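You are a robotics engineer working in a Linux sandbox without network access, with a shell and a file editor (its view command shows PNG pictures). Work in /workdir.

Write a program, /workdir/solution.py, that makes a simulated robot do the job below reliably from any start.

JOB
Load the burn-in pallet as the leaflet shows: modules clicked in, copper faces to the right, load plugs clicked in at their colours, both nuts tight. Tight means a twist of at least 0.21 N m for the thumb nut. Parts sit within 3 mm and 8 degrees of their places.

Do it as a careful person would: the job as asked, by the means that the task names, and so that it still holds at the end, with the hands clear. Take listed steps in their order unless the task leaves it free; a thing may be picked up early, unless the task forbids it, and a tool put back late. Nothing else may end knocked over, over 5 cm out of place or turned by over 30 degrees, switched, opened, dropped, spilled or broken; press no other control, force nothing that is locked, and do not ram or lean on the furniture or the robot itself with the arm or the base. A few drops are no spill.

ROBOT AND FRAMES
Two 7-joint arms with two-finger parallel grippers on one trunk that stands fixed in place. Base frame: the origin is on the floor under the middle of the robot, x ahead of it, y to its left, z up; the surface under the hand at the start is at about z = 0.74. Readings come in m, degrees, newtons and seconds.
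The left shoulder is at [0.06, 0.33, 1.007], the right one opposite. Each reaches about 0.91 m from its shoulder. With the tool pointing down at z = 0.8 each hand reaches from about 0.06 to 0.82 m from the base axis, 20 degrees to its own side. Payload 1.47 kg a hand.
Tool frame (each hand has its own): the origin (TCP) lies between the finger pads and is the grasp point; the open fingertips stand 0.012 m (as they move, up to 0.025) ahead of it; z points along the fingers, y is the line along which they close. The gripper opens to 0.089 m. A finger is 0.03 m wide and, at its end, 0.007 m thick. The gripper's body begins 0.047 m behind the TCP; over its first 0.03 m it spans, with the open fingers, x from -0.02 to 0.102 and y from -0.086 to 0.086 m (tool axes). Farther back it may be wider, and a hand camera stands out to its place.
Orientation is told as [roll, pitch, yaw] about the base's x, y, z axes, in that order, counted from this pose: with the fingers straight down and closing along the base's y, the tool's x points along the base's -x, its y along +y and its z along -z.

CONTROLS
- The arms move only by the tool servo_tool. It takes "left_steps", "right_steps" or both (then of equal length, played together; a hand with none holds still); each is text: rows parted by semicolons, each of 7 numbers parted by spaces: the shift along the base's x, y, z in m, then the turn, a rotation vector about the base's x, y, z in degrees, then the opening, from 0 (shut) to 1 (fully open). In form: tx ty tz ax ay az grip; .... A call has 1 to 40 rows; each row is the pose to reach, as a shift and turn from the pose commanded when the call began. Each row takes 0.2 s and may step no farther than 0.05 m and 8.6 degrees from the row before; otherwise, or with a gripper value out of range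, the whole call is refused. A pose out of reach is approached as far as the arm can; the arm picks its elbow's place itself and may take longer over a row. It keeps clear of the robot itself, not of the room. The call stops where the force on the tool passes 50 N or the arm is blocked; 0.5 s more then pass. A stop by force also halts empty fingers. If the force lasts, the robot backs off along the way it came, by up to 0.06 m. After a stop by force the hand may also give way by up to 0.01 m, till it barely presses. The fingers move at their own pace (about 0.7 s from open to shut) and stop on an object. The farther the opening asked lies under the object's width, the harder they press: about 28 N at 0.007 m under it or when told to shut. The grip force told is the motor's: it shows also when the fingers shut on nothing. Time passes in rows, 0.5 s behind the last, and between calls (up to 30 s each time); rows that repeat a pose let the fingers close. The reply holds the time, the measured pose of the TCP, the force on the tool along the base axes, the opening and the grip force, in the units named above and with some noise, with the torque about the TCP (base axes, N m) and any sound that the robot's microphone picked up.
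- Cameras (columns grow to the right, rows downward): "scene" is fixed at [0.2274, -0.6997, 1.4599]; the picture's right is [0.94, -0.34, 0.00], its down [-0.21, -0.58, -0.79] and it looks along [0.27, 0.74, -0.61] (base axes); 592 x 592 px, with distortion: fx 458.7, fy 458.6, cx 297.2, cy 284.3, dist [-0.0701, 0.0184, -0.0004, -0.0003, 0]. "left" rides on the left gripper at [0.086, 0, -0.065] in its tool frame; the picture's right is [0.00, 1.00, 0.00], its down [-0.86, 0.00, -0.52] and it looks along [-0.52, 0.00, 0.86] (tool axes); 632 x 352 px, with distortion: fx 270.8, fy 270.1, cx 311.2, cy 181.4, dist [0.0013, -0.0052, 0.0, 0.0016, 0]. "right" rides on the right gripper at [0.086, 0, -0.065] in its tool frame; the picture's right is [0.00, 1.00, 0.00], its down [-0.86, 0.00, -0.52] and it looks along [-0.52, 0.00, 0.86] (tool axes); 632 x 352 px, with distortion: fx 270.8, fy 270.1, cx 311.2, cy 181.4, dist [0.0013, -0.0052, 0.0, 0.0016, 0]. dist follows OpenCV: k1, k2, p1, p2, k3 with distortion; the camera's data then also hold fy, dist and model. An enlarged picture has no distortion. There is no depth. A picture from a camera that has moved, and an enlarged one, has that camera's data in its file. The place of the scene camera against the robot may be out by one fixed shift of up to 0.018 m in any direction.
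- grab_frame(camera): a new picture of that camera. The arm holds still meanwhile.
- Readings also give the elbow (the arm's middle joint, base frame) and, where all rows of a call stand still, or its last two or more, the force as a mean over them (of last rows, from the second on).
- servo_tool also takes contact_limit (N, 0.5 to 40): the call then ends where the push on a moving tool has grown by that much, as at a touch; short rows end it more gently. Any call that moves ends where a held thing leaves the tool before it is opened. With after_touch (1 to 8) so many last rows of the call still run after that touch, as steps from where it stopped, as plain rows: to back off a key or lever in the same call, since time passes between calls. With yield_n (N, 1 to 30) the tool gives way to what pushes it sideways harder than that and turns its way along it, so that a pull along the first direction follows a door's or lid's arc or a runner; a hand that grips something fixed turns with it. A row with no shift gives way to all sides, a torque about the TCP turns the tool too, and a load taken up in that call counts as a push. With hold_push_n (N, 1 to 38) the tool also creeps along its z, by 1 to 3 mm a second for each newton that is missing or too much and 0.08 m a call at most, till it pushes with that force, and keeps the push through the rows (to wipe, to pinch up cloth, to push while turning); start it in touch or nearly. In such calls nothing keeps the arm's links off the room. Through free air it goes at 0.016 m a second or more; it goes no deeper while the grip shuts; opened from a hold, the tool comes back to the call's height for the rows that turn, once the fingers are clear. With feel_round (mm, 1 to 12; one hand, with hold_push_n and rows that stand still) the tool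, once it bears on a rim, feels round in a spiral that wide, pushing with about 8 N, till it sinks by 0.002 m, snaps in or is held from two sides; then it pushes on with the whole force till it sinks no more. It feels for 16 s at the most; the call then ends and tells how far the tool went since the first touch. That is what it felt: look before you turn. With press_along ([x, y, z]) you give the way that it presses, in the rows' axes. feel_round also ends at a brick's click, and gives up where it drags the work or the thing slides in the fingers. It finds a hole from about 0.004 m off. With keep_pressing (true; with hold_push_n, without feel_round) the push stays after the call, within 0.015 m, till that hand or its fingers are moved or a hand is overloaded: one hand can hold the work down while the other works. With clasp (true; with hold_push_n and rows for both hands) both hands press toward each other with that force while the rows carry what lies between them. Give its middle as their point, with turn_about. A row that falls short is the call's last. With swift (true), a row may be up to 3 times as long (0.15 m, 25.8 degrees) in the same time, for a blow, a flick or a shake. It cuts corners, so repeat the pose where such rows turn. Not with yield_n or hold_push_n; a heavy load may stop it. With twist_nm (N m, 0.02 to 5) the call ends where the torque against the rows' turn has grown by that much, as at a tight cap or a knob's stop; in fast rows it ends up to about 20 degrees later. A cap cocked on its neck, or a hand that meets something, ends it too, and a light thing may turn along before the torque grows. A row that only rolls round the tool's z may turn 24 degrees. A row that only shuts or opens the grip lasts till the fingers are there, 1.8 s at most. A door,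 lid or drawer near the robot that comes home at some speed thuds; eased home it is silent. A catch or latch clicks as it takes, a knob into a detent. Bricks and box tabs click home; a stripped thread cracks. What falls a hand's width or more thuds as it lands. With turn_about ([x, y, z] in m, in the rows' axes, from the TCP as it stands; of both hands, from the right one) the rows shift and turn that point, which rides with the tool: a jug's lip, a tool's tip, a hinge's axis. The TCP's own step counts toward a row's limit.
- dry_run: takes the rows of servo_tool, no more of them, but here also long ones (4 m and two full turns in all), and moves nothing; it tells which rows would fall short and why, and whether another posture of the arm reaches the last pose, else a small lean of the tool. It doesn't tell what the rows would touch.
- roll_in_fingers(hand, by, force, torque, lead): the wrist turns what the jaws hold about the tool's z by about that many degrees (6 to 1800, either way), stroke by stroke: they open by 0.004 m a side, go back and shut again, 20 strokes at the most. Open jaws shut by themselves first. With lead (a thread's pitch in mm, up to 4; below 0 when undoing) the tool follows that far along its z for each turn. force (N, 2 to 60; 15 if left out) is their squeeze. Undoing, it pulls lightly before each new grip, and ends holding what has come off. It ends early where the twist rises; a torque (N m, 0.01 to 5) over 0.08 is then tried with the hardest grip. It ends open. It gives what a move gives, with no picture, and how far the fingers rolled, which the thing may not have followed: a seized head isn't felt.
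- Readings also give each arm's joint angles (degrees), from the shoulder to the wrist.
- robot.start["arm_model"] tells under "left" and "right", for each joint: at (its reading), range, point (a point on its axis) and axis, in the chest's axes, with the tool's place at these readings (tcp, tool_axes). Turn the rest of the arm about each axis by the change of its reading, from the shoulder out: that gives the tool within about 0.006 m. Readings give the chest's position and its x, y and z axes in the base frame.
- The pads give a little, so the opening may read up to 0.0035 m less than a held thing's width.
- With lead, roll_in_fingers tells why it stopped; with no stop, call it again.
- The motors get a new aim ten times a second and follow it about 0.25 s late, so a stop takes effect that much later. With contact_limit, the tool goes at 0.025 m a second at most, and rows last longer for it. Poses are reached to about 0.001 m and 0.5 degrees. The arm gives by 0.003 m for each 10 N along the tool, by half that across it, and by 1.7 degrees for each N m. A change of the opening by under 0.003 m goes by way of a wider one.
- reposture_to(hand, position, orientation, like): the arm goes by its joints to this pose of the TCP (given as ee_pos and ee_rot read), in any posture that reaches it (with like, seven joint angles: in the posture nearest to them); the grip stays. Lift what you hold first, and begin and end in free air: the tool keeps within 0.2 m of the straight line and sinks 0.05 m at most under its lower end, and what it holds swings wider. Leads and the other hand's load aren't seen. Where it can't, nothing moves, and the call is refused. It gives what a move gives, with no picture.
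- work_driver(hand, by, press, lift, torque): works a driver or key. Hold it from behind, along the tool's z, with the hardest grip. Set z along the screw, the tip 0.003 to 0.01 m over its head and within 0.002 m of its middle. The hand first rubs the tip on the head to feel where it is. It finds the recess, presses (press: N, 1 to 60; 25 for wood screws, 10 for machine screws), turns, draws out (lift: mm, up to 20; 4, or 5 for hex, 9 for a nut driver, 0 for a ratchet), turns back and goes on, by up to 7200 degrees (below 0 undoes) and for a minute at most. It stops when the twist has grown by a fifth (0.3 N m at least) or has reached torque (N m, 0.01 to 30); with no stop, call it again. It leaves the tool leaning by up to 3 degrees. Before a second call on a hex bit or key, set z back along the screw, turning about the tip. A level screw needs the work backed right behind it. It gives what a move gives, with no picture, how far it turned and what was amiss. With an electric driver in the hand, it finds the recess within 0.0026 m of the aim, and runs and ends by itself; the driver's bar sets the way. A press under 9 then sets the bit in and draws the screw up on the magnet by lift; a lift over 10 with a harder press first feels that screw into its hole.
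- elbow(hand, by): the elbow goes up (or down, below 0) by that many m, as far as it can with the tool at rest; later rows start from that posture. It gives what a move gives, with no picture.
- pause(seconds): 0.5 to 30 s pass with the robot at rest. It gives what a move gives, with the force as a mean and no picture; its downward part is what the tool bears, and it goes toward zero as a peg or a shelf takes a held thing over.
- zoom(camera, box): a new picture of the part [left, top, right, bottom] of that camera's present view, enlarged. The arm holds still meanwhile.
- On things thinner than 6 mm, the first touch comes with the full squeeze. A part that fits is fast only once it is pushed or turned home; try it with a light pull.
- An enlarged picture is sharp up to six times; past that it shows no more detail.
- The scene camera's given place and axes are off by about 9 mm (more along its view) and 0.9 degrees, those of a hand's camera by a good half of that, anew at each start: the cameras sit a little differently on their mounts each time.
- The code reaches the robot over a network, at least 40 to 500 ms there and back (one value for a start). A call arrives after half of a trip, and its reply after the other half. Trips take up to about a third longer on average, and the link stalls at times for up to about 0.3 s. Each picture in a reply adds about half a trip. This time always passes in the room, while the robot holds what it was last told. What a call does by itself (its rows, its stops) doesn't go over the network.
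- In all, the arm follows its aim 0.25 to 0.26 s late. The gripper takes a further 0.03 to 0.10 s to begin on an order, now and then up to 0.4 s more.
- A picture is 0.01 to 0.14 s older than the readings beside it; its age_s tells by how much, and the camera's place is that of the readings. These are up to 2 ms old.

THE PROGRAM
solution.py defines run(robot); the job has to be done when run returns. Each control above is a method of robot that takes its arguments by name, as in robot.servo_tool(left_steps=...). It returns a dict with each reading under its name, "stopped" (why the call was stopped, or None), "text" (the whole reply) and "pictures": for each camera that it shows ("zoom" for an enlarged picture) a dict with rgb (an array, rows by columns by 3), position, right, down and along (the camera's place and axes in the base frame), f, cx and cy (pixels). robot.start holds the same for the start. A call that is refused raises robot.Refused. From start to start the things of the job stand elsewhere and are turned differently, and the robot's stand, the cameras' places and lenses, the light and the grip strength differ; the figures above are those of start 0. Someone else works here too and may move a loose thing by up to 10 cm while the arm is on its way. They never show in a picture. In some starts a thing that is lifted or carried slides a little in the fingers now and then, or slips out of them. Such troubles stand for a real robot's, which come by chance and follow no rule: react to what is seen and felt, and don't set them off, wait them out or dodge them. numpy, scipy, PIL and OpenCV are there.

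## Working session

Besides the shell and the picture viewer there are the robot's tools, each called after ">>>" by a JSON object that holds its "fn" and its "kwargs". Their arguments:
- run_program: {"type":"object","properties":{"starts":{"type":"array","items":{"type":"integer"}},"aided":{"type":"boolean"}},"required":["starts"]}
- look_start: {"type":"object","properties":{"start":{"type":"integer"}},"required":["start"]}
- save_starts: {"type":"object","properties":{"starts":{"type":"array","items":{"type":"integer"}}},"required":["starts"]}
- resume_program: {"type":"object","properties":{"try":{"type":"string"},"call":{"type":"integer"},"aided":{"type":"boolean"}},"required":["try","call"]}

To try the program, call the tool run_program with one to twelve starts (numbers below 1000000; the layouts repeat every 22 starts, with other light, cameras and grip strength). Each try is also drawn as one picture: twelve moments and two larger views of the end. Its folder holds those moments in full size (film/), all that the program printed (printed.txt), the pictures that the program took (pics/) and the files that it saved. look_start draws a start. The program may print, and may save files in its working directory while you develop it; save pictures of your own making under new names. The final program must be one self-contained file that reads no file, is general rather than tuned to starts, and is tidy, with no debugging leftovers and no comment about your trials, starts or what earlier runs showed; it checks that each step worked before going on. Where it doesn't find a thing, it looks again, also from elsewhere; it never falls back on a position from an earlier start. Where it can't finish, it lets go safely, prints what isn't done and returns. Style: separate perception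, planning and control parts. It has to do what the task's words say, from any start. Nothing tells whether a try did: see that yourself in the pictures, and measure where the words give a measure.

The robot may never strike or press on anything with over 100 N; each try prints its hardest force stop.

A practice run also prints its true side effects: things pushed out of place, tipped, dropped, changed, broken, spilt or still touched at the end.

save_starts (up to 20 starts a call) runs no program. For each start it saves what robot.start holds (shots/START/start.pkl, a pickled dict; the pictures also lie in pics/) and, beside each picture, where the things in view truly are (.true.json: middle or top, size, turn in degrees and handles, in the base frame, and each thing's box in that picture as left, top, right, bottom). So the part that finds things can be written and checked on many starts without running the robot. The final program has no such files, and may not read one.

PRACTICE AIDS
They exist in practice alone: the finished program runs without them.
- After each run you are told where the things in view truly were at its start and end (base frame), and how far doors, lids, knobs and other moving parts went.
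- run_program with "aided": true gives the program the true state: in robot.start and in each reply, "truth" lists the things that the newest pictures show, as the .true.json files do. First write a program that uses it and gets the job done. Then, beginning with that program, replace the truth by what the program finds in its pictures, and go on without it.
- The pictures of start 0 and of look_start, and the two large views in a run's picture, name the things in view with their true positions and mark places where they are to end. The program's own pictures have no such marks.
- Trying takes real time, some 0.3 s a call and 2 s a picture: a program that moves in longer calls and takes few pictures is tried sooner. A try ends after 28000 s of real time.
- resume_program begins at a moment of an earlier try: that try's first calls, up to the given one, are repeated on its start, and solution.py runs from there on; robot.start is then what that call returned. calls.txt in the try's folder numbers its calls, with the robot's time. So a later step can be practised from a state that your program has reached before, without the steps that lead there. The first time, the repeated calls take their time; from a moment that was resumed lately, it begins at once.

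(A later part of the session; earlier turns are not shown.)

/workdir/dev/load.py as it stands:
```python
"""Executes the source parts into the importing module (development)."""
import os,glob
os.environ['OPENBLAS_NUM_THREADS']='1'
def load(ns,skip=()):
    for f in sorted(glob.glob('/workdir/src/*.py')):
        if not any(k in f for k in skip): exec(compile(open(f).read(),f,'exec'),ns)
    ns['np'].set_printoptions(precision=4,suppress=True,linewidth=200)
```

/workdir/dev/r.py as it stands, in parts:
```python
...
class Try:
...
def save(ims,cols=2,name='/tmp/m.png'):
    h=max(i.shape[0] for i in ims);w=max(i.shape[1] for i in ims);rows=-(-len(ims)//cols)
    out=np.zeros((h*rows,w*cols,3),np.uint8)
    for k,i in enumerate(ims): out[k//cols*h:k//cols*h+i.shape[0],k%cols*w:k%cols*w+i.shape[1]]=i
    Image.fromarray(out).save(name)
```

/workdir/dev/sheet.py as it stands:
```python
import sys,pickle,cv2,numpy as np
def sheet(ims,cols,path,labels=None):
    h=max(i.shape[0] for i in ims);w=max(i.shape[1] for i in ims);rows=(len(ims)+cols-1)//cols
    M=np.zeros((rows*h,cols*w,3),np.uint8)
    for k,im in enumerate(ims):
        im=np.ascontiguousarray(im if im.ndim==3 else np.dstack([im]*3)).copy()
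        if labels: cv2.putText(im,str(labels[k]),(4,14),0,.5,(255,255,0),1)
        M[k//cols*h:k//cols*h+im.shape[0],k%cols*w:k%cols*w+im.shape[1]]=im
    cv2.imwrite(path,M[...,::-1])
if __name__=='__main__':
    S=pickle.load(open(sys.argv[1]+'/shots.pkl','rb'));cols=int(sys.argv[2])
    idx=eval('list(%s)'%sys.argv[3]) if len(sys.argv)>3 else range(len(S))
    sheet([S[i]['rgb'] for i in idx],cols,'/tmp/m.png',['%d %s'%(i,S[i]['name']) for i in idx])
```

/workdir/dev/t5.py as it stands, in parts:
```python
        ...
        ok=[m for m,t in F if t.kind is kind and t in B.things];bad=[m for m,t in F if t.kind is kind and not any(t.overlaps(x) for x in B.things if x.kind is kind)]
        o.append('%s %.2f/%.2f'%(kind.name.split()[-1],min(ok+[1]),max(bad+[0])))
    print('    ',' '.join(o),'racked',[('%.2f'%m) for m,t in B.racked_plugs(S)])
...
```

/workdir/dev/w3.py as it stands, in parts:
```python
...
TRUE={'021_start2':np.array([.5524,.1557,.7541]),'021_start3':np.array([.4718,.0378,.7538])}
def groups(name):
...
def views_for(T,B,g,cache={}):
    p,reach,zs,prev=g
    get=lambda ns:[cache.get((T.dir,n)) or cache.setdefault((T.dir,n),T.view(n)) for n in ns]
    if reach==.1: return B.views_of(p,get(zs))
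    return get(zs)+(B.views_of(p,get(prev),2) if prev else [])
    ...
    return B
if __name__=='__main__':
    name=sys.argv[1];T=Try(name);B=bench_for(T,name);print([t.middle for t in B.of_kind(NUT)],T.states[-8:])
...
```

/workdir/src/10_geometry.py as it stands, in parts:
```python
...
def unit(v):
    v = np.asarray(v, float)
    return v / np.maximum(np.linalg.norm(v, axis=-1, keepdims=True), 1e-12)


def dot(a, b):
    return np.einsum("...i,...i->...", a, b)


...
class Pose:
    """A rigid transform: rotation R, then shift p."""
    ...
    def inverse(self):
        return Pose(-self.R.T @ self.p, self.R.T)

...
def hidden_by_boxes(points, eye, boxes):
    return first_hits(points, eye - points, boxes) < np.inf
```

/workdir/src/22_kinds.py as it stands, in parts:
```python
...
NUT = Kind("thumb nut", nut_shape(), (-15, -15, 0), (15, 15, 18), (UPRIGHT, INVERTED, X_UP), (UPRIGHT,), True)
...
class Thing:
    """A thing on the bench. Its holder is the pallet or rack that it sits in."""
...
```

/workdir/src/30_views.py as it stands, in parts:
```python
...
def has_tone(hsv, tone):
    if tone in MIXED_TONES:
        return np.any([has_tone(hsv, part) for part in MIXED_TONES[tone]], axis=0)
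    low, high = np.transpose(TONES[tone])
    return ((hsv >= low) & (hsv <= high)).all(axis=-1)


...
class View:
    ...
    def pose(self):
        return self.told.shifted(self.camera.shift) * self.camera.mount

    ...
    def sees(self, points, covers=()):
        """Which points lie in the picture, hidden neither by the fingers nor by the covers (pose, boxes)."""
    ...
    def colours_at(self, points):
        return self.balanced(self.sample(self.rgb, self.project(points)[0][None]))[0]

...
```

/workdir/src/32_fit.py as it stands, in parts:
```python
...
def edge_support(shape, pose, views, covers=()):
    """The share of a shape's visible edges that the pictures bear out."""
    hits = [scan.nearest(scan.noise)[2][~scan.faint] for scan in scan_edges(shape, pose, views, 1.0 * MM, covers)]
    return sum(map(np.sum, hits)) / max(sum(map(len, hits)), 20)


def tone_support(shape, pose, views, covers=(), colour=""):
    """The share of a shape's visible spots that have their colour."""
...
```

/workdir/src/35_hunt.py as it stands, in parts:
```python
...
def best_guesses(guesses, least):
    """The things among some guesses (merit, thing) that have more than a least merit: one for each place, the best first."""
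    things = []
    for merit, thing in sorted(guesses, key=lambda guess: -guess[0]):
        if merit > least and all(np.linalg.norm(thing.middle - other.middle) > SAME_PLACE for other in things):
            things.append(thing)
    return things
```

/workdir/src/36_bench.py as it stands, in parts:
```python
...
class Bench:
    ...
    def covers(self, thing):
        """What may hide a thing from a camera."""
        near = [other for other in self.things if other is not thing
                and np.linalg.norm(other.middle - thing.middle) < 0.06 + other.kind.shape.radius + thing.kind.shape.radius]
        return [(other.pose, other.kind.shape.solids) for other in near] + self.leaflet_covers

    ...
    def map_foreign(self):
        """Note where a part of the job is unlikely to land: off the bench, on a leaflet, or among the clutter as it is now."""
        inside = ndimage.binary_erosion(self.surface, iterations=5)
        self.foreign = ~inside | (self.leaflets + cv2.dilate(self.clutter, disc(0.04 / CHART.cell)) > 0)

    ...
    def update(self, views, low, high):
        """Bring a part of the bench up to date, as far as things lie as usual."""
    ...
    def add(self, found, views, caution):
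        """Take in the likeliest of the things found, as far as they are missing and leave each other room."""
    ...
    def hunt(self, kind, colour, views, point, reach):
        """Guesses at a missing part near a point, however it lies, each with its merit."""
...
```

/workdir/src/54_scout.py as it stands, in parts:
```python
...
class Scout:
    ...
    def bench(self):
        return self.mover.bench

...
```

```bash
cd /workdir/dev; cat > x1.py <<'EOF'
"""Collect follow-up guesses (true and false) of the nut hunts."""
from w3 import *
TRUE.update({'022_start2':np.array([.532,.1556,.7536]),'022_start3':np.array([.497,-.023,.753])})
def state_of(T,n):
    B=T.bench(n);now=B.clutter;B.clutter=T.bench(0).clutter;B.map_foreign();B.clutter=now;return B
if __name__=='__main__':
  for name in sys.argv[1:]:
    T=Try(name);out=[];seen=set()
    for k,g in enumerate(groups(name)):
        p,reach,zs,prev=g
        if reach!=.04: continue
        true=np.linalg.norm(p-TRUE.get(name,9))<.02
        key=tuple(np.round(p[:2]/.03))
        if key in seen and not true: continue
        seen.add(key);B=state_of(T,zs[0]);V=views_for(T,B,g)
        r=B.hunt(NUT,'',V,p,reach)
        for t in best_guesses(r,.3)[:2]:
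            c=B.covers(t);tr=np.linalg.norm(t.middle-TRUE.get(name,9))<.008
            m=[m for m,u in r if u is t][0]
            print(name,k,'TRUE ' if tr else 'false',(t.middle*1e3).round(),'m %.2f e %.2f t %.2f'%(m,edge_support(NUT.shape,t.pose,V,c),tone_support(NUT.shape,t.pose,V,c)),
                  ' '.join('%.2f/%.2f'%(edge_support(NUT.shape,t.pose,[v],c),tone_support(NUT.shape,t.pose,[v],c)) for v in V),flush=True)
            out.append((name,g,tr,t.pose.p,t.pose.R,m))
    pickle.dump(out,open('/tmp/nuts_%s.pkl'%name,'wb'))
EOF
(timeout 550 python3 x1.py 022_start2 > /tmp/x1a.txt 2>&1 &) ; timeout 550 python3 x1.py 022_start3 > /tmp/x1b.txt 2>&1; sleep 5; cat /tmp/x1a.txt /tmp/x1b.txt
```

```text
022_start2 26 TRUE  [532. 156. 754.] m 0.57 e 0.75 t 0.76 0.71/1.00 0.71/0.67 0.78/0.64 0.77/0.92 0.81/0.62
022_start2 26 false [575.  85. 778.] m 0.43 e 0.47 t 0.92 0.52/1.00 0.45/1.00 0.29/0.70 0.66/1.00 0.47/1.00
022_start2 28 false [ 653. -126.  768.] m 0.45 e 0.47 t 0.96 0.60/1.00 0.38/1.00 0.74/1.00 0.34/0.83 0.00/1.00
022_start2 28 false [652. -75. 768.] m 0.44 e 0.44 t 1.00 0.55/1.00 0.34/1.00 0.79/1.00 0.27/1.00 0.41/1.00
022_start2 29 false [ 612. -254.  806.] m 0.54 e 0.57 t 0.94 0.51/1.00 0.51/0.91 0.66/1.00 0.68/1.00 0.55/0.83
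022_start2 30 false [ 576. -127.  772.] m 0.57 e 0.57 t 1.00 0.50/1.00 0.62/1.00 0.71/1.00 0.19/1.00 0.17/1.00
022_start2 30 false [578. -78. 772.] m 0.43 e 0.44 t 0.97 0.39/1.00 0.68/1.00 0.45/1.00 0.46/1.00 0.02/0.83
022_start2 32 TRUE  [532. 155. 754.] m 0.55 e 0.72 t 0.76 0.66/0.64 0.76/0.58 0.71/0.82 0.83/1.00 0.68/1.00
022_start2 33 false [572.  80. 768.] m 0.46 e 0.46 t 1.00 0.40/1.00 0.49/1.00 0.47/1.00 0.39/1.00 0.68/1.00
022_start2 33 false [572.  29. 774.] m 0.40 e 0.40 t 1.00 0.34/1.00 0.41/1.00 0.28/1.00 0.35/1.00 0.69/1.00
022_start2 36 false [573. -24. 768.] m 0.48 e 0.48 t 1.00 0.40/1.00 0.43/1.00 0.58/1.00 0.32/1.00 0.66/1.00
022_start2 36 false [577.  25. 774.] m 0.48 e 0.48 t 1.00 0.44/1.00 0.40/1.00 0.54/1.00 0.46/1.00 0.60/1.00
022_start2 44 false [ 850. -811.  852.] m 0.47 e 0.65 t 1.00 0.63/1.00 0.68/1.00 0.66/1.00 0.00/1.00 0.00/1.00
022_start2 44 false [ 808. -833.  782.] m 0.41 e 0.61 t 0.97 0.55/1.00 0.67/1.00 0.71/1.00 0.59/1.00 0.57/0.92
022_start2 45 false [ 849. -710.  854.] m 0.46 e 0.64 t 1.00 0.59/1.00 0.72/1.00 0.62/1.00 0.00/1.00 0.00/1.00
022_start2 45 false [ 806. -711.  770.] m 0.36 e 0.54 t 1.00 0.56/1.00 0.51/1.00 0.54/1.00 0.48/1.00 0.58/1.00
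022_start2 49 false [ 664. -492.  804.] m 0.42 e 0.49 t 0.87 0.49/1.00 0.42/0.83 0.63/1.00 0.50/1.00 0.38/0.56
022_start2 53 false [ 807. -662.  755.] m 0.51 e 0.39 t 1.00 0.43/1.00 0.49/1.00 0.40/1.00 0.34/1.00 0.33/1.00
022_start2 53 false [ 804. -709.  768.] m 0.37 e 0.55 t 1.00 0.60/1.00 0.55/1.00 0.49/1.00 0.57/1.00 0.54/1.00
022_start2 77 TRUE  [532. 156. 754.] m 0.54 e 0.72 t 0.74 0.67/1.00 0.70/0.73 0.75/0.58 0.78/0.92 0.70/0.67
022_start2 78 false [ 887. -343.  755.] m 0.47 e 0.35 t 1.00 0.33/1.00 0.10/1.00 0.43/1.00 0.29/1.00 0.21/1.00
022_start2 78 false [ 861. -326.  808.] m 0.43 e 0.50 t 0.86 0.52/0.83 0.56/1.00 0.56/1.00 0.52/1.00 0.40/0.50
022_start2 79 false [426. -88. 755.] m 0.64 e 0.52 t 1.00 0.33/1.00 0.23/1.00 0.00/1.00 0.66/1.00 0.50/1.00
022_start2 79 false [ 430. -109.  804.] m 0.49 e 0.55 t 0.89 0.53/0.92 0.53/1.00 0.63/1.00 0.56/0.82 0.48/0.88
022_start2 81 false [ 890. -339.  755.] m 0.56 e 0.44 t 1.00 0.47/1.00 0.14/1.00 0.47/1.00 0.29/1.00 0.62/1.00
022_start2 81 false [ 861. -327.  807.] m 0.49 e 0.53 t 0.92 0.51/1.00 0.50/0.83 0.61/1.00 0.51/0.92 0.55/0.80
022_start2 83 TRUE  [532. 156. 754.] m 0.62 e 0.76 t 0.81 0.74/1.00 0.80/0.58 0.69/0.73 0.80/1.00 0.82/1.00
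022_start2 83 false [576.  81. 777.] m 0.43 e 0.45 t 0.95 0.38/1.00 0.36/1.00 0.52/0.67 0.57/1.00 0.48/1.00
022_start3 28 false [ 697. -325.  748.] m 0.36 e 0.43 t 0.83 0.36/1.00 0.42/0.83 0.13/1.00 0.47/1.00 0.18/1.00
022_start3 28 false [ 709. -363.  755.] m 0.30 e 0.36 t 1.00 0.36/1.00 0.19/1.00 0.18/1.00 0.27/1.00 0.41/1.00
022_start3 29 false [419. 403. 795.] m 0.36 e 0.42 t 0.85 0.23/1.00 0.33/0.67 0.39/1.00 0.58/1.00 0.29/1.00
022_start3 29 false [441. 420. 755.] m 0.32 e 0.23 t 0.88 0.27/0.73 0.14/1.00 0.29/1.00 0.21/1.00 0.00/1.00
022_start3 30 false [ 366. -146.  808.] m 0.48 e 0.55 t 0.88 0.58/0.83 0.46/0.80 0.62/1.00 0.64/1.00 0.45/0.83
022_start3 31 false [ 377. -152.  807.] m 0.47 e 0.53 t 0.89 0.40/0.50 0.64/1.00 0.38/1.00 0.49/1.00 0.76/0.83
022_start3 32 false [654. 377. 791.] m 0.48 e 0.48 t 1.00 0.53/1.00 0.48/1.00 0.25/1.00 0.57/1.00 0.58/1.00
022_start3 32 false [669. 399. 755.] m 0.42 e 0.30 t 1.00 0.20/1.00 0.20/1.00 0.34/1.00 0.36/1.00 0.37/1.00
022_start3 34 false [530. 342. 791.] m 0.39 e 0.43 t 0.92 0.50/1.00 0.34/0.57 0.40/1.00 0.43/1.00 0.44/1.00
022_start3 34 false [566. 379. 755.] m 0.36 e 0.24 t 1.00 0.11/1.00 0.34/1.00 0.19/1.00 0.00/1.00 0.00/1.00
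022_start3 64 false [337. -35. 806.] m 0.46 e 0.51 t 0.91 0.53/1.00 0.55/1.00 0.59/1.00 0.46/1.00 0.31/0.50
022_start3 65 false [ 848. -560.  852.] m 0.45 e 0.63 t 1.00 0.59/1.00 0.68/1.00 0.70/1.00 0.57/1.00 0.00/1.00
022_start3 65 false [ 796. -534.  766.] m 0.41 e 0.41 t 1.00 0.53/1.00 0.17/1.00 0.37/1.00 0.48/1.00 0.00/1.00
022_start3 66 TRUE  [497. -23. 753.] m 0.49 e 0.74 t 0.66 0.80/0.67 0.80/0.50 0.51/0.82 0.80/0.64 0.74/1.00
022_start3 66 false [531.  24. 778.] m 0.31 e 0.35 t 0.88 0.42/1.00 0.29/1.00 0.24/0.83 0.38/1.00 0.37/0.67
022_start3 68 false [582.  23. 771.] m 0.41 e 0.41 t 1.00 0.57/1.00 0.27/1.00 0.47/1.00 0.00/1.00 0.39/1.00
022_start3 68 false [585.  78. 773.] m 0.39 e 0.40 t 0.98 0.40/1.00 0.25/0.89 0.32/1.00 0.46/1.00 0.57/1.00
022_start3 71 false [583.  21. 767.] m 0.47 e 0.47 t 1.00 0.38/1.00 0.43/1.00 0.56/1.00 0.62/1.00 0.29/1.00
022_start3 71 false [583.  71. 774.] m 0.41 e 0.41 t 1.00 0.29/1.00 0.30/1.00 0.43/1.00 0.57/1.00 0.41/1.00
022_start3 72 false [592. 123. 776.] m 0.41 e 0.41 t 1.00 0.43/1.00 0.33/1.00 0.54/1.00 0.41/1.00 0.33/1.00
022_start3 72 false [593. 175. 774.] m 0.39 e 0.42 t 0.92 0.50/1.00 0.41/0.90 0.33/0.90 0.47/1.00 0.44/0.89
022_start3 75 false [ 853. -561.  864.] m 0.44 e 0.65 t 0.95 0.64/0.90 0.70/1.00 0.63/1.00 0.00/1.00 0.00/1.00
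022_start3 75 false [ 797. -536.  767.] m 0.42 e 0.42 t 1.00 0.52/1.00 0.42/1.00 0.39/1.00 0.32/1.00 0.39/1.00
022_start3 77 false [ 684. -351.  807.] m 0.37 e 0.48 t 0.77 0.51/0.80 0.37/0.67 0.56/1.00 0.65/1.00 0.40/0.67
022_start3 77 false [ 683. -385.  755.] m 0.31 e 0.38 t 0.96 0.53/1.00 0.54/0.83 0.33/1.00 0.49/1.00 0.24/1.00
022_start3 105 TRUE  [504. -25. 755.] m 0.51 e 0.40 t 0.97 0.50/1.00 0.38/1.00 0.33/0.92 0.43/1.00 0.41/1.00
022_start3 105 false [530.  18. 784.] m 0.32 e 0.38 t 0.83 0.42/0.90 0.26/0.70 0.42/0.70 0.36/1.00 0.50/1.00
022_start3 107 false [ 374. -149.  808.] m 0.55 e 0.59 t 0.94 0.52/0.80 0.59/0.83 0.67/1.00 0.62/1.00 0.47/1.00
022_start3 115 false [ 849. -561.  851.] m 0.46 e 0.64 t 1.00 0.69/1.00 0.73/1.00 0.53/1.00 0.00/1.00 0.67/1.00
022_start3 115 false [ 797. -535.  763.] m 0.39 e 0.39 t 1.00 0.21/1.00 0.42/1.00 0.48/1.00 0.25/1.00 0.43/1.00
```

```bash
cd /workdir/dev; cat > x2.py <<'EOF'
from x1 import *
from d import crop as ocrop
ims=[];Ts={}
for name in ('022_start2','022_start3'):
    T=Try(name)
    for _,g,tr,p,R,m in pickle.load(open('/tmp/nuts_%s.pkl'%name,'rb')):
        if not tr and m<.55: continue
        B=state_of(T,g[2][0]);V=views_for(T,B,g);t=Thing(NUT,Pose(p,R));c=B.covers(t);o=[]
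        for v in V:
            pts,faces=np.split(NUT.shape.spots,2,axis=1);eye=t.pose.inverse()(v.pose.p)
            keep=(dot(unit(eye-pts),faces)>.25)&~hidden_by_boxes(pts,eye,NUT.shape.solids)&v.sees(t.pose(pts),c)
            ok=has_tone(v.colours_at(t.pose(pts)),'metal');s=''
            for nm,sel in (('side',faces[:,2]==0),('top',faces[:,2]>0),('und',faces[:,2]<0)):
                if (keep&sel).any(): s+=' %s %d/%d'%(nm,(ok&keep&sel).sum(),(keep&sel).sum())
            o.append(s)
        print(name,tr,(t.middle*1e3).round(),'%.2f'%m,' |'.join(o))
        ims+=[ocrop(v,t,26,4,label='%d %.2f'%(tr,m)) for v in V]+[np.zeros((208,208,3),np.uint8)]*(5-len(V))
save(ims,5)
EOF
python3 x2.py
```

```text
Traceback (most recent call last):
  File "/workdir/dev/x2.py", line 6, in <module>
    for _,g,tr,p,R,m in pickle.load(open('/tmp/nuts_%s.pkl'%name,'rb')):
                                    ~~~~^^^^^^^^^^^^^^^^^^^^^^^^^^^^^^
FileNotFoundError: [Errno 2] No such file or directory: '/tmp/nuts_022_start2.pkl'
```

View /tmp/m.png

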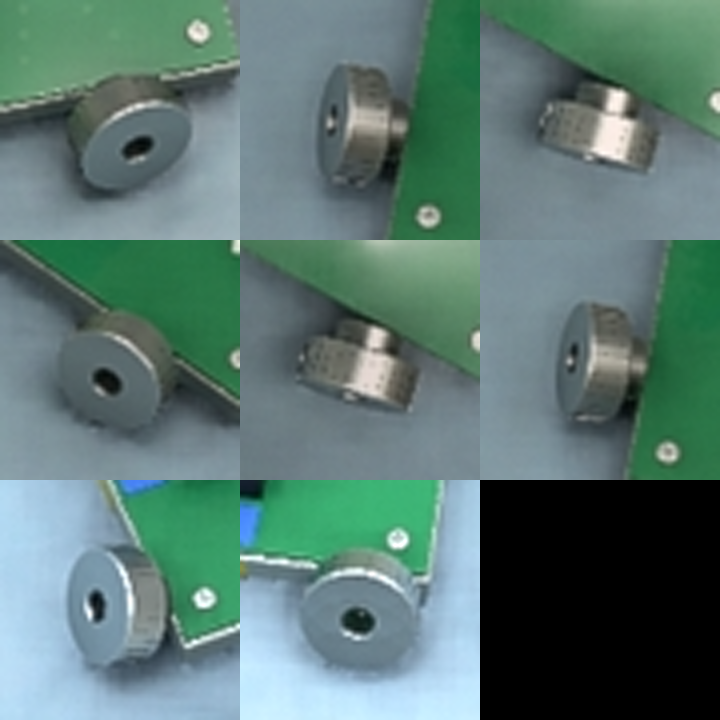

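```bash
cd /workdir/dev; sleep 20; ls /tmp/nuts_*; pgrep -af x1.py; tail -5 /tmp/x1a.txt
```

```text
/tmp/nuts_022_start2.pkl
/tmp/nuts_022_start3.pkl
022_start2 112 false [ 521. -276.  806.] m 0.48 e 0.57 t 0.84 0.60/1.00 0.46/0.58 0.56/1.00 0.73/1.00 0.65/0.83
022_start2 112 false [ 540. -264.  755.] m 0.46 e 0.36 t 0.96 0.40/0.83 0.33/1.00 0.37/1.00 0.19/1.00 0.31/1.00
022_start2 113 false [523. 296. 794.] m 0.37 e 0.42 t 0.87 0.37/1.00 0.30/1.00 0.40/0.67 0.56/1.00 0.42/1.00
022_start2 114 false [ 518. -278.  806.] m 0.58 e 0.59 t 0.97 0.42/1.00 0.63/1.00 0.57/0.91 0.68/1.00 0.75/1.00
022_start2 114 false [ 511. -255.  755.] m 0.52 e 0.40 t 1.00 0.35/1.00 0.00/1.00 0.46/1.00 0.00/1.00 0.00/1.00
```

```bash
cd /workdir/dev; python3 x2.py; sed -n 28,200p /tmp/x1a.txt | cut -c1-70
```

```text
022_start2 True [532. 156. 754.] 0.57  side 4/4 top 6/6 | side 5/5 top 2/6 | side 4/4 top 2/6 | side 5/5 top 5/6 | side 4/4 top 0/3
022_start2 False [ 576. -127.  772.] 0.57  side 4/4 und 4/4 | side 4/4 | side 5/5 | side 2/2 | side 4/4
022_start2 True [532. 155. 754.] 0.55  side 4/4 top 2/6 | side 5/5 top 1/6 | side 4/4 top 4/6 | side 5/5 | side 5/5 und 4/4
022_start2 True [532. 156. 754.] 0.54  side 5/5 | side 4/4 top 3/6 | side 5/5 top 1/6 | side 5/5 top 5/6 | side 3/3 top 0/2
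022_start2 False [426. -88. 755.] 0.64  | side 1/1 | | side 1/1 | side 3/3 und 5/5
022_start2 False [ 890. -339.  755.] 0.56  | | side 2/2 | |
022_start2 True [532. 156. 754.] 0.62  side 5/5 top 6/6 | side 5/5 top 1/6 | side 4/4 top 3/6 | side 5/5 | side 5/5
022_start2 False [ 518. -278.  806.] 0.58  side 4/4 top 6/6 | side 4/4 | side 3/4 top 6/6 | side 4/4 | side 5/5
022_start3 True [497. -23. 753.] 0.49  side 5/5 top 2/6 | side 5/5 top 0/6 | side 2/4 top 6/6 | side 4/4 top 2/6 | side 4/4
022_start3 True [504. -25. 755.] 0.51  side 4/4 | side 5/5 | side 4/5 top 6/6 | side 4/4 | side 4/4 und 3/3
022_start3 False [ 374. -149.  808.] 0.55  side 3/4 | side 4/5 | side 5/5 | side 5/5 top 6/6 | side 5/5
022_start2 83 false [576.  81. 777.] m 0.43 e 0.45 t 0.95 0.38/1.00 0.
022_start2 110 false [491.  60. 755.] m 0.47 e 0.39 t 0.90 0.35/0.70 0
022_start2 110 false [523.  26. 781.] m 0.32 e 0.37 t 0.88 0.52/1.00 0
022_start2 111 false [648.  32. 775.] m 0.46 e 0.46 t 1.00 0.54/1.00 0
022_start2 111 false [646.  83. 772.] m 0.45 e 0.47 t 0.95 0.53/1.00 0
022_start2 112 false [ 521. -276.  806.] m 0.48 e 0.57 t 0.84 0.60/1.0
022_start2 112 false [ 540. -264.  755.] m 0.46 e 0.36 t 0.96 0.40/0.8
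022_start2 113 false [523. 296. 794.] m 0.37 e 0.42 t 0.87 0.37/1.00 0
022_start2 114 false [ 518. -278.  806.] m 0.58 e 0.59 t 0.97 0.42/1.0
022_start2 114 false [ 511. -255.  755.] m 0.52 e 0.40 t 1.00 0.35/1.0
```

View /tmp/m.png

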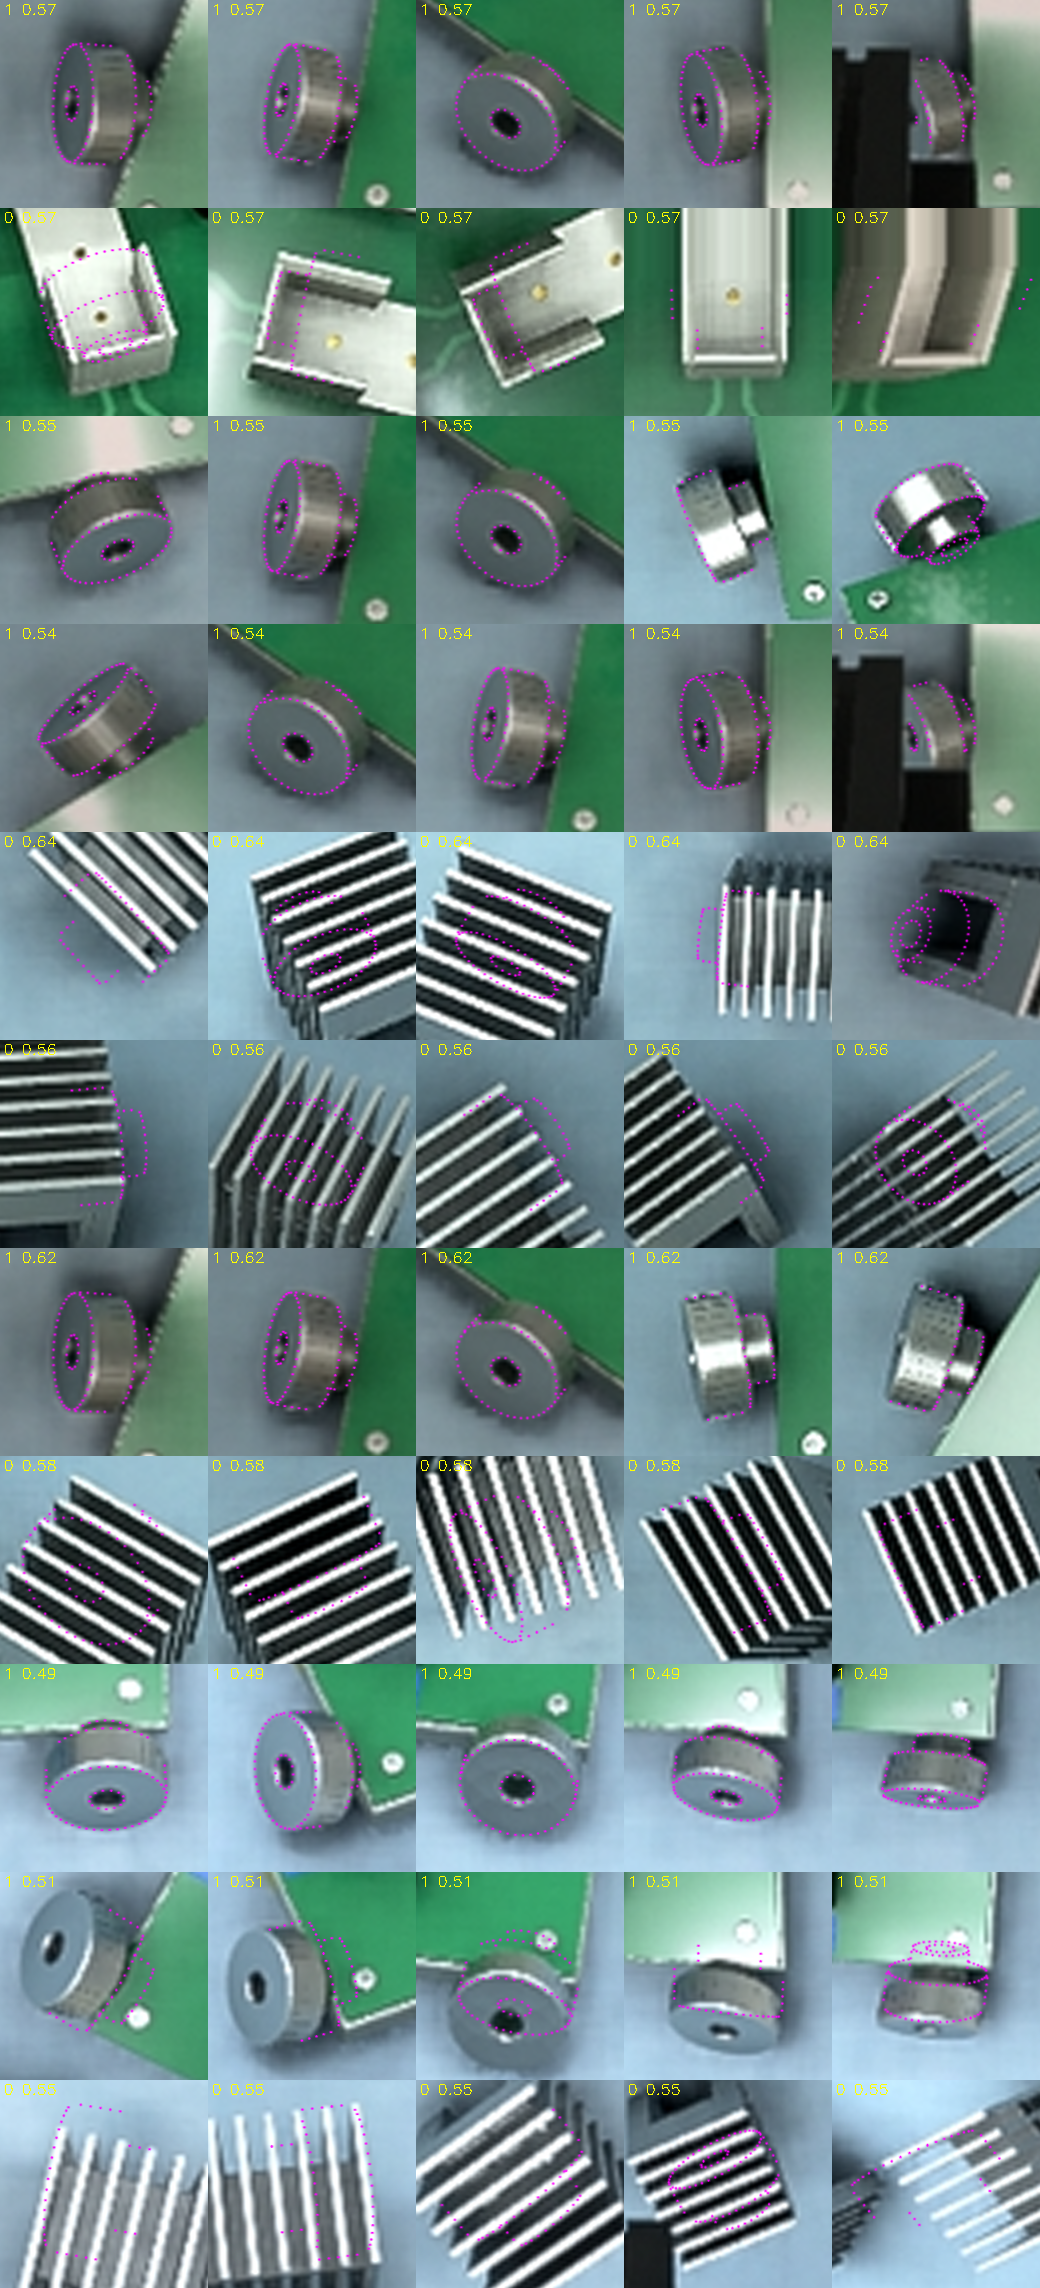

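```bash
cd /workdir; cat src/34_detect.py; cat dev/t5.py; cat dev/ed.py
```

```text
# =============================================================================
# Perception: finding things
# =============================================================================

AREA = ((0.15, -0.75), (1.05, 0.85))


class Chart:
    """A square grid over a piece of the bench; rows run along x, columns along y."""

    def __init__(self, low, high, cell):
        self.low, self.cell = np.array(low[:2], float), cell
        self.shape = tuple(np.int32(np.ceil((np.array(high[:2]) - self.low) / cell)))

    def cells(self, points):
        return (np.asarray(points)[..., :2] - self.low) / self.cell

    def places(self, cells):
        return self.low + np.asarray(cells) * self.cell

    def lookup(self, values, points):
        rows, columns = np.moveaxis(np.clip(np.int32(self.cells(points) + 0.5), 0, np.array(self.shape) - 1), -1, 0)
        return values[rows, columns]

    def points(self):
        return self.places(np.dstack(np.indices(self.shape)))

    def draw(self, values, corners, value, margin):
        """Fill the convex outline of some corners, grown by a margin."""
        outline = cv2.convexHull(np.int32(16 * self.cells(corners)[:, ::-1]))
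        cv2.fillConvexPoly(values, outline, value, shift=4)
        cv2.polylines(values, [outline], True, value, max(1, round(2 * margin / self.cell)), shift=4)

    def flatten(self, view, image, height, border=cv2.BORDER_REPLICATE):
        """An image of a view, laid onto a level plane."""
        inverse = view.pose.inverse()
        lens = np.array([(view.f, 0, view.centre[0]), (0, view.f, view.centre[1]), (0, 0, 1)])
        plane = np.column_stack([self.cell * inverse.R[:, 1], self.cell * inverse.R[:, 0], inverse((*self.low, height))])
        flags = cv2.INTER_LINEAR | cv2.WARP_INVERSE_MAP
        return cv2.warpPerspective(image, lens @ plane, self.shape[::-1], flags=flags, borderMode=border)

    def marked(self, view, mask, height):
        """The cells of a level plane that lie well inside a mask of a view."""
        return cv2.erode(self.flatten(view, np.uint8(mask), height, cv2.BORDER_CONSTANT), np.ones((3, 3))) > 0

    def fused_edges(self, views, height):
        """The direction across edges on a level plane, fused over views."""
        total, weight = np.zeros(self.shape, np.complex64), np.zeros(self.shape, np.float32)
        for view in views:
            seen = self.marked(view, view.clear, height)
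            total += seen * edge_directions(self.flatten(view, view.smooth, height))
            weight += seen
        return total / (weight + 0.2)


class Matcher:
    """Slides patterns of weighted cells over a chart's values."""

    def __init__(self, values):
        self.shape = values.shape
        self.spectrum = fft.fft2(np.complex64(values), [fft.next_fast_len(count + 40) for count in self.shape])

    def match(self, cells, weights):
        pattern = np.zeros_like(self.spectrum)
        np.add.at(pattern, tuple((np.int32(np.round(cells[:, :2])) % pattern.shape).T), weights)
        return fft.ifft2(self.spectrum * fft.fft2(pattern).conj()).real[:self.shape[0], :self.shape[1]]


def disc(radius):
    return cv2.getStructuringElement(cv2.MORPH_ELLIPSE, (2 * int(radius) + 1,) * 2)


def outline_from_above(kind):
    """A resting thing's pose about the middle of its top, and that top's edge points, directions and height."""
    pose = kind.resting(kind.rests[0], 0, 0, 0, 0)
    points, tangents, *_ = kind.shape.edges_from(pose.inverse()(100 * Z_AXIS))
    points, tangents = pose(points), tangents @ pose.R.T
    height = np.median(points[:, 2])
    level, near = (np.abs(points[:, 2] - height) < limit for limit in (0.002, 0.01))
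    middle = (points[level].min(axis=0) + points[level].max(axis=0)) / 2 * (1, 1, 0)
    return pose.shifted(-middle), points[near] - middle, np.arctan2(tangents[near, 1], tangents[near, 0]), height


def candidates(kind, views, chart, floor, allowed, count):
    """Places where the edges in the pictures match the top of a resting thing: its poses there, turned each way."""
    pose, points, directions, height = outline_from_above(kind)
    edges = Matcher(chart.fused_edges(views, floor + height))
    yaws = np.linspace(0, 180, min(int(kind.shape.radius / chart.cell) + 8, 60), endpoint=False)
    turns = (0, 90, 180, 270) if kind in (PLUG, SINK) else (0, 180)
    if kind.is_round:
        yaws = turns = [0.0]
    elif kind is PLUG:
        yaws = np.hstack([yaws, yaws + 180])
    best, best_yaw = np.zeros(chart.shape, np.float32), np.zeros(chart.shape)
    for yaw in yaws:
        across = -np.exp(2j * (directions + np.radians(yaw)))
        score = edges.match(points @ turn(Z_AXIS, yaw).T / chart.cell, across / len(across))
        best_yaw[score > best], best = yaw, np.maximum(score, best)
    best *= allowed
    peaks = np.argwhere((best == ndimage.maximum_filter(best, 9)) & (best > 0.12))
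    peaks = peaks[np.argsort(-best[tuple(peaks.T)])[:count]]
    return [[flat_pose(*chart.places(cell), floor, best_yaw[tuple(cell)] + more) * pose for more in turns]
            for cell in peaks]


def views_of(point, views, count, covers=()):
    """The few views that show a point best."""
    views = [view for view in views if view.sees(point[None], covers)[0]]
    return sorted(views, key=lambda view: np.linalg.norm(view.pose.p - point))[:count]


def level_slack(kind, pose, shift, degrees):
    """The freedom of a thing that may slide and turn on the bench."""
    is_upright_rod = kind.is_round and abs(pose.R[2, 2]) > 0.5
    return slack((shift, shift, 0), (0, 0, 0 if is_upright_rod else min(degrees, np.degrees(1.5 * shift / kind.shape.radius))))


def settle_on_edges(kind, pose, views, covers=(), shift=0.008, degrees=8.0):
    """The nearby pose, at the same height, that best fits the pictures; and how well it does."""
    freedom = level_slack(kind, pose, shift, degrees)
    fitted = fit_shape(kind.shape, search_shape(kind.shape, pose, views, freedom, covers)[0], views, freedom, covers=covers)
    return fitted, edge_support(kind.shape, fitted, views, covers) * tone_support(kind.shape, fitted, views, covers)


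def refit(kind, pose, views, covers, shift, degrees):
    """The pose of a thing that probably has not moved, and how well it fits, allowing for shadows on it."""
    freedom, fits = level_slack(kind, pose, shift, degrees), []
    for start in (pose, *search_shape(kind.shape, pose, views, freedom, covers, count=3)):
        fitted = fit_shape(kind.shape, start, views, freedom, covers=covers)
        edges = edge_support(kind.shape, fitted, views, covers)
        fits.append((edges - 0.06 * min(farthest_move(kind, pose, fitted) / 0.003, 1.0), edges, fitted))
    _, edges, fitted = max(fits, key=lambda fit: fit[0])
    return fitted, edges * (1 + tone_support(kind.shape, fitted, views, covers)) / 2


def farthest_move(kind, before, after):
    """How far the corner of a thing moves that moves most between two poses."""
    return np.linalg.norm(after(kind.corners) - before(kind.corners), axis=1).max()


def detect(kind, views, chart, floor, allowed, count, covers):
    """Likely poses of a kind of thing that lies as usual, each with how well it fits."""
    found = []
    for poses in candidates(kind, views, chart, floor, allowed, 25 * count):
        near = views_of(poses[0](kind.middle), views, 4, covers)
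        poses = [pose for pose in poses if near and tone_support(kind.shape, pose, near, covers) > 0.4]
        if poses:
            found.append(max((settle_on_edges(kind, pose, near, covers) for pose in poses), key=lambda fit: fit[1]))
        if len(found) >= 2 * count + 3:
            break
    return found


def guess_pallet(views, floor):
    """Where a rectangle of the pallet's size holds the most green: its pose, turned either way."""
    chart, height = Chart(*AREA, 0.004), floor + BOARD_TOP * MM
    green = sum(np.float32(chart.marked(view, has_tone(view.hsv, "green") & view.clear, height)) for view in views)
    seen = sum(np.float32(chart.marked(view, view.clear, height)) for view in views)
    share, guesses = Matcher(np.minimum(2 * green / np.maximum(seen, 1), 1)), []
    points = np.array(list(grid(range(-188, 189, 4), range(-104, 105, 4), [0])))
    weights = np.where((np.abs(points) < PALLET.high).all(axis=1), 1.0, -1.0)
    for yaw in range(0, 180, 2):
        score = share.match(points @ turn(Z_AXIS, yaw).T * MM / chart.cell, weights)
        guesses.append((score.max(), *chart.places(np.unravel_index(score.argmax(), score.shape)), yaw))
    _, x, y, yaw = max(guesses)
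    return [flat_pose(x, y, floor, yaw + more) for more in (0, 180)]


def calibrate(guesses, close_views, other_views):
    """Correct a camera's mount on the pallet; returns the pallet's pose and how well it fits."""
    fits = []
    for guess in guesses:
        close_views[0].camera.mount = Pose()
        pose = search_shape(PALLET.shape, guess, close_views[:1], slack((0.016, 0.016, 0), (0, 0, 3)))[0]
        for views, reaches in ((close_views, (12, 10, 8, 6, 6, 4, 4, 3, 2, 2)), (close_views + other_views, (2, 1.5, 1))):
            pose = fit_shape(PALLET.shape, pose, views, slack((0.02, 0.02, 0.005), (0, 0, 5)), reaches,
                             mount_freedom=slack((0.005,) * 3, (0.6,) * 3))
        fits.append((edge_support(PALLET.shape, pose, close_views), pose, close_views[0].camera.mount))
    support, pose, close_views[0].camera.mount = max(fits, key=lambda fit: fit[0])
    return pose, support


def read_labels(pallet, views):
    """The socket that belongs to each colour, from the labels on the pallet."""
    votes = []
    for x in SLOT_X:
        label = pallet(np.array(list(grid((x - 10, x, x + 10), [LABEL_Y - 2], [BOARD_TOP]))) * MM)
        seen = [(view, label[view.sees(label, [(pallet, PALLET.shape.solids)])]) for view in views]
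        hsv = np.vstack([np.zeros((1, 3))] + [view.colours_at(spots) for view, spots in seen if len(spots)])
        votes.append([has_tone(hsv, colour).mean() for colour in COLOURS])
    return {COLOURS[colour]: SLOT_X[socket] for socket, colour in zip(*linear_sum_assignment(votes, maximize=True))}


def right_way_round(kind, pose, views, covers):
    """A module's pose, turned by half if the white clip on its top shows at the opposite corner. Others stay as they are."""
    if kind is not MODULE:
        return pose
    corners = [pose(MODULE_CLIP * (side, side, 1)) for side in SIDES]
    views = [view for view in views if view.sees(np.vstack(corners), [(pose, kind.shape.solids), *covers]).all()]
    opposite, clip = (sum(view.colours_at(corner)[:, 2].sum() for view in views) for corner in corners)
    return pose * Pose(R=HALF_TURN) if opposite > 1.4 * clip else pose


def plug_colour(pose, views, covers):
    return max(COLOURS, key=lambda colour: tone_support(PLUG.shape, pose, views, covers, colour))
from d import *
ims=[]
for n in eval(sys.argv[1]):
    V,T,cams=data(n);S=V[:6]+V[10:16];t0=time.time()
    for i in (0,10): balance_white(V[i:i+6])
    G=guess_pallet(S,ROUGH_FLOOR);r=[]
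    for i in (0,10):
        p,s=calibrate(G,V[i+6:i+10],V[i:i+6]);r.append((p,s));G=[p]
    P=r[0][0].toward(r[1][0],.5)
    for (p,s),c in zip(r,cams.values()): c.shift=P.p-p.p
    B=Bench(P,read_labels(P,V));t1=time.time();B.map_surface(S);F=[];add=B.add;B.add=lambda f,v,c:(lambda f:(F.extend(f),add(f,v,c)))(list(f));B.search(S);del B.add;t2=time.time();B.map_clutter(S)
    t=[t for t in T if t['name']=='burn-in pallet'][0]
    print('layout',n,'%.2f %.2f'%(r[0][1],r[1][1]),round(wrap(P.yaw-t['yaw']),1),[c[0] for c in sorted(B.sockets,key=B.sockets.get)],'missing',[(k.name,B.lacking(k)) for k in (RACK,*PARTS) if B.lacking(k)],'t %.0f %.0f %.0f'%(t1-t0,t2-t1,time.time()-t2))
    o=[]
    for kind in (RACK,*PARTS):
        ok=[m for m,t in F if t.kind is kind and t in B.things];bad=[m for m,t in F if t.kind is kind and not any(t.overlaps(x) for x in B.things if x.kind is kind)]
        o.append('%s %.2f/%.2f'%(kind.name.split()[-1],min(ok+[1]),max(bad+[0])))
    print('    ',' '.join(o),'racked',[('%.2f'%m) for m,t in B.racked_plugs(S)])
    for t in T:
        d,x=min(((np.linalg.norm((x.middle-t['centre'])[:2]),x) for x in B.things),key=lambda e:e[0])
        if d>.002 or x.kind.name not in t['name'] or x.colour not in t['name'] or (x.kind is MODULE and abs(wrap(x.pose.yaw-t['yaw']))>2): print('     ??',t['name'],t['centre'],t['yaw'],x,x.middle,x.pose.yaw)
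    pickle.dump(dict(floor=B.floor,sockets=B.sockets,surface=B.surface,leaflets=B.leaflets,clutter=B.clutter,things=[(x.kind.name,x.pose.p,x.pose.R,x.colour,x.holder is not None) for x in B.things]),open('/workdir/data/bench%d.pkl'%n,'wb'))
"""Small text-editing helpers (development)."""
def sub(f,a,b):
    f='/workdir/'+f;s=open(f).read(); assert s.count(a)==1,(f,s.count(a),a); open(f,'w').write(s.replace(a,b))
def between(f,a,b,new):
    f='/workdir/'+f;s=open(f).read(); assert s.count(a)==1,(f,s.count(a),a); i=s.index(a); j=s.index(b,i+1) if b else len(s); open(f,'w').write(s[:i]+new+s[j:])
```

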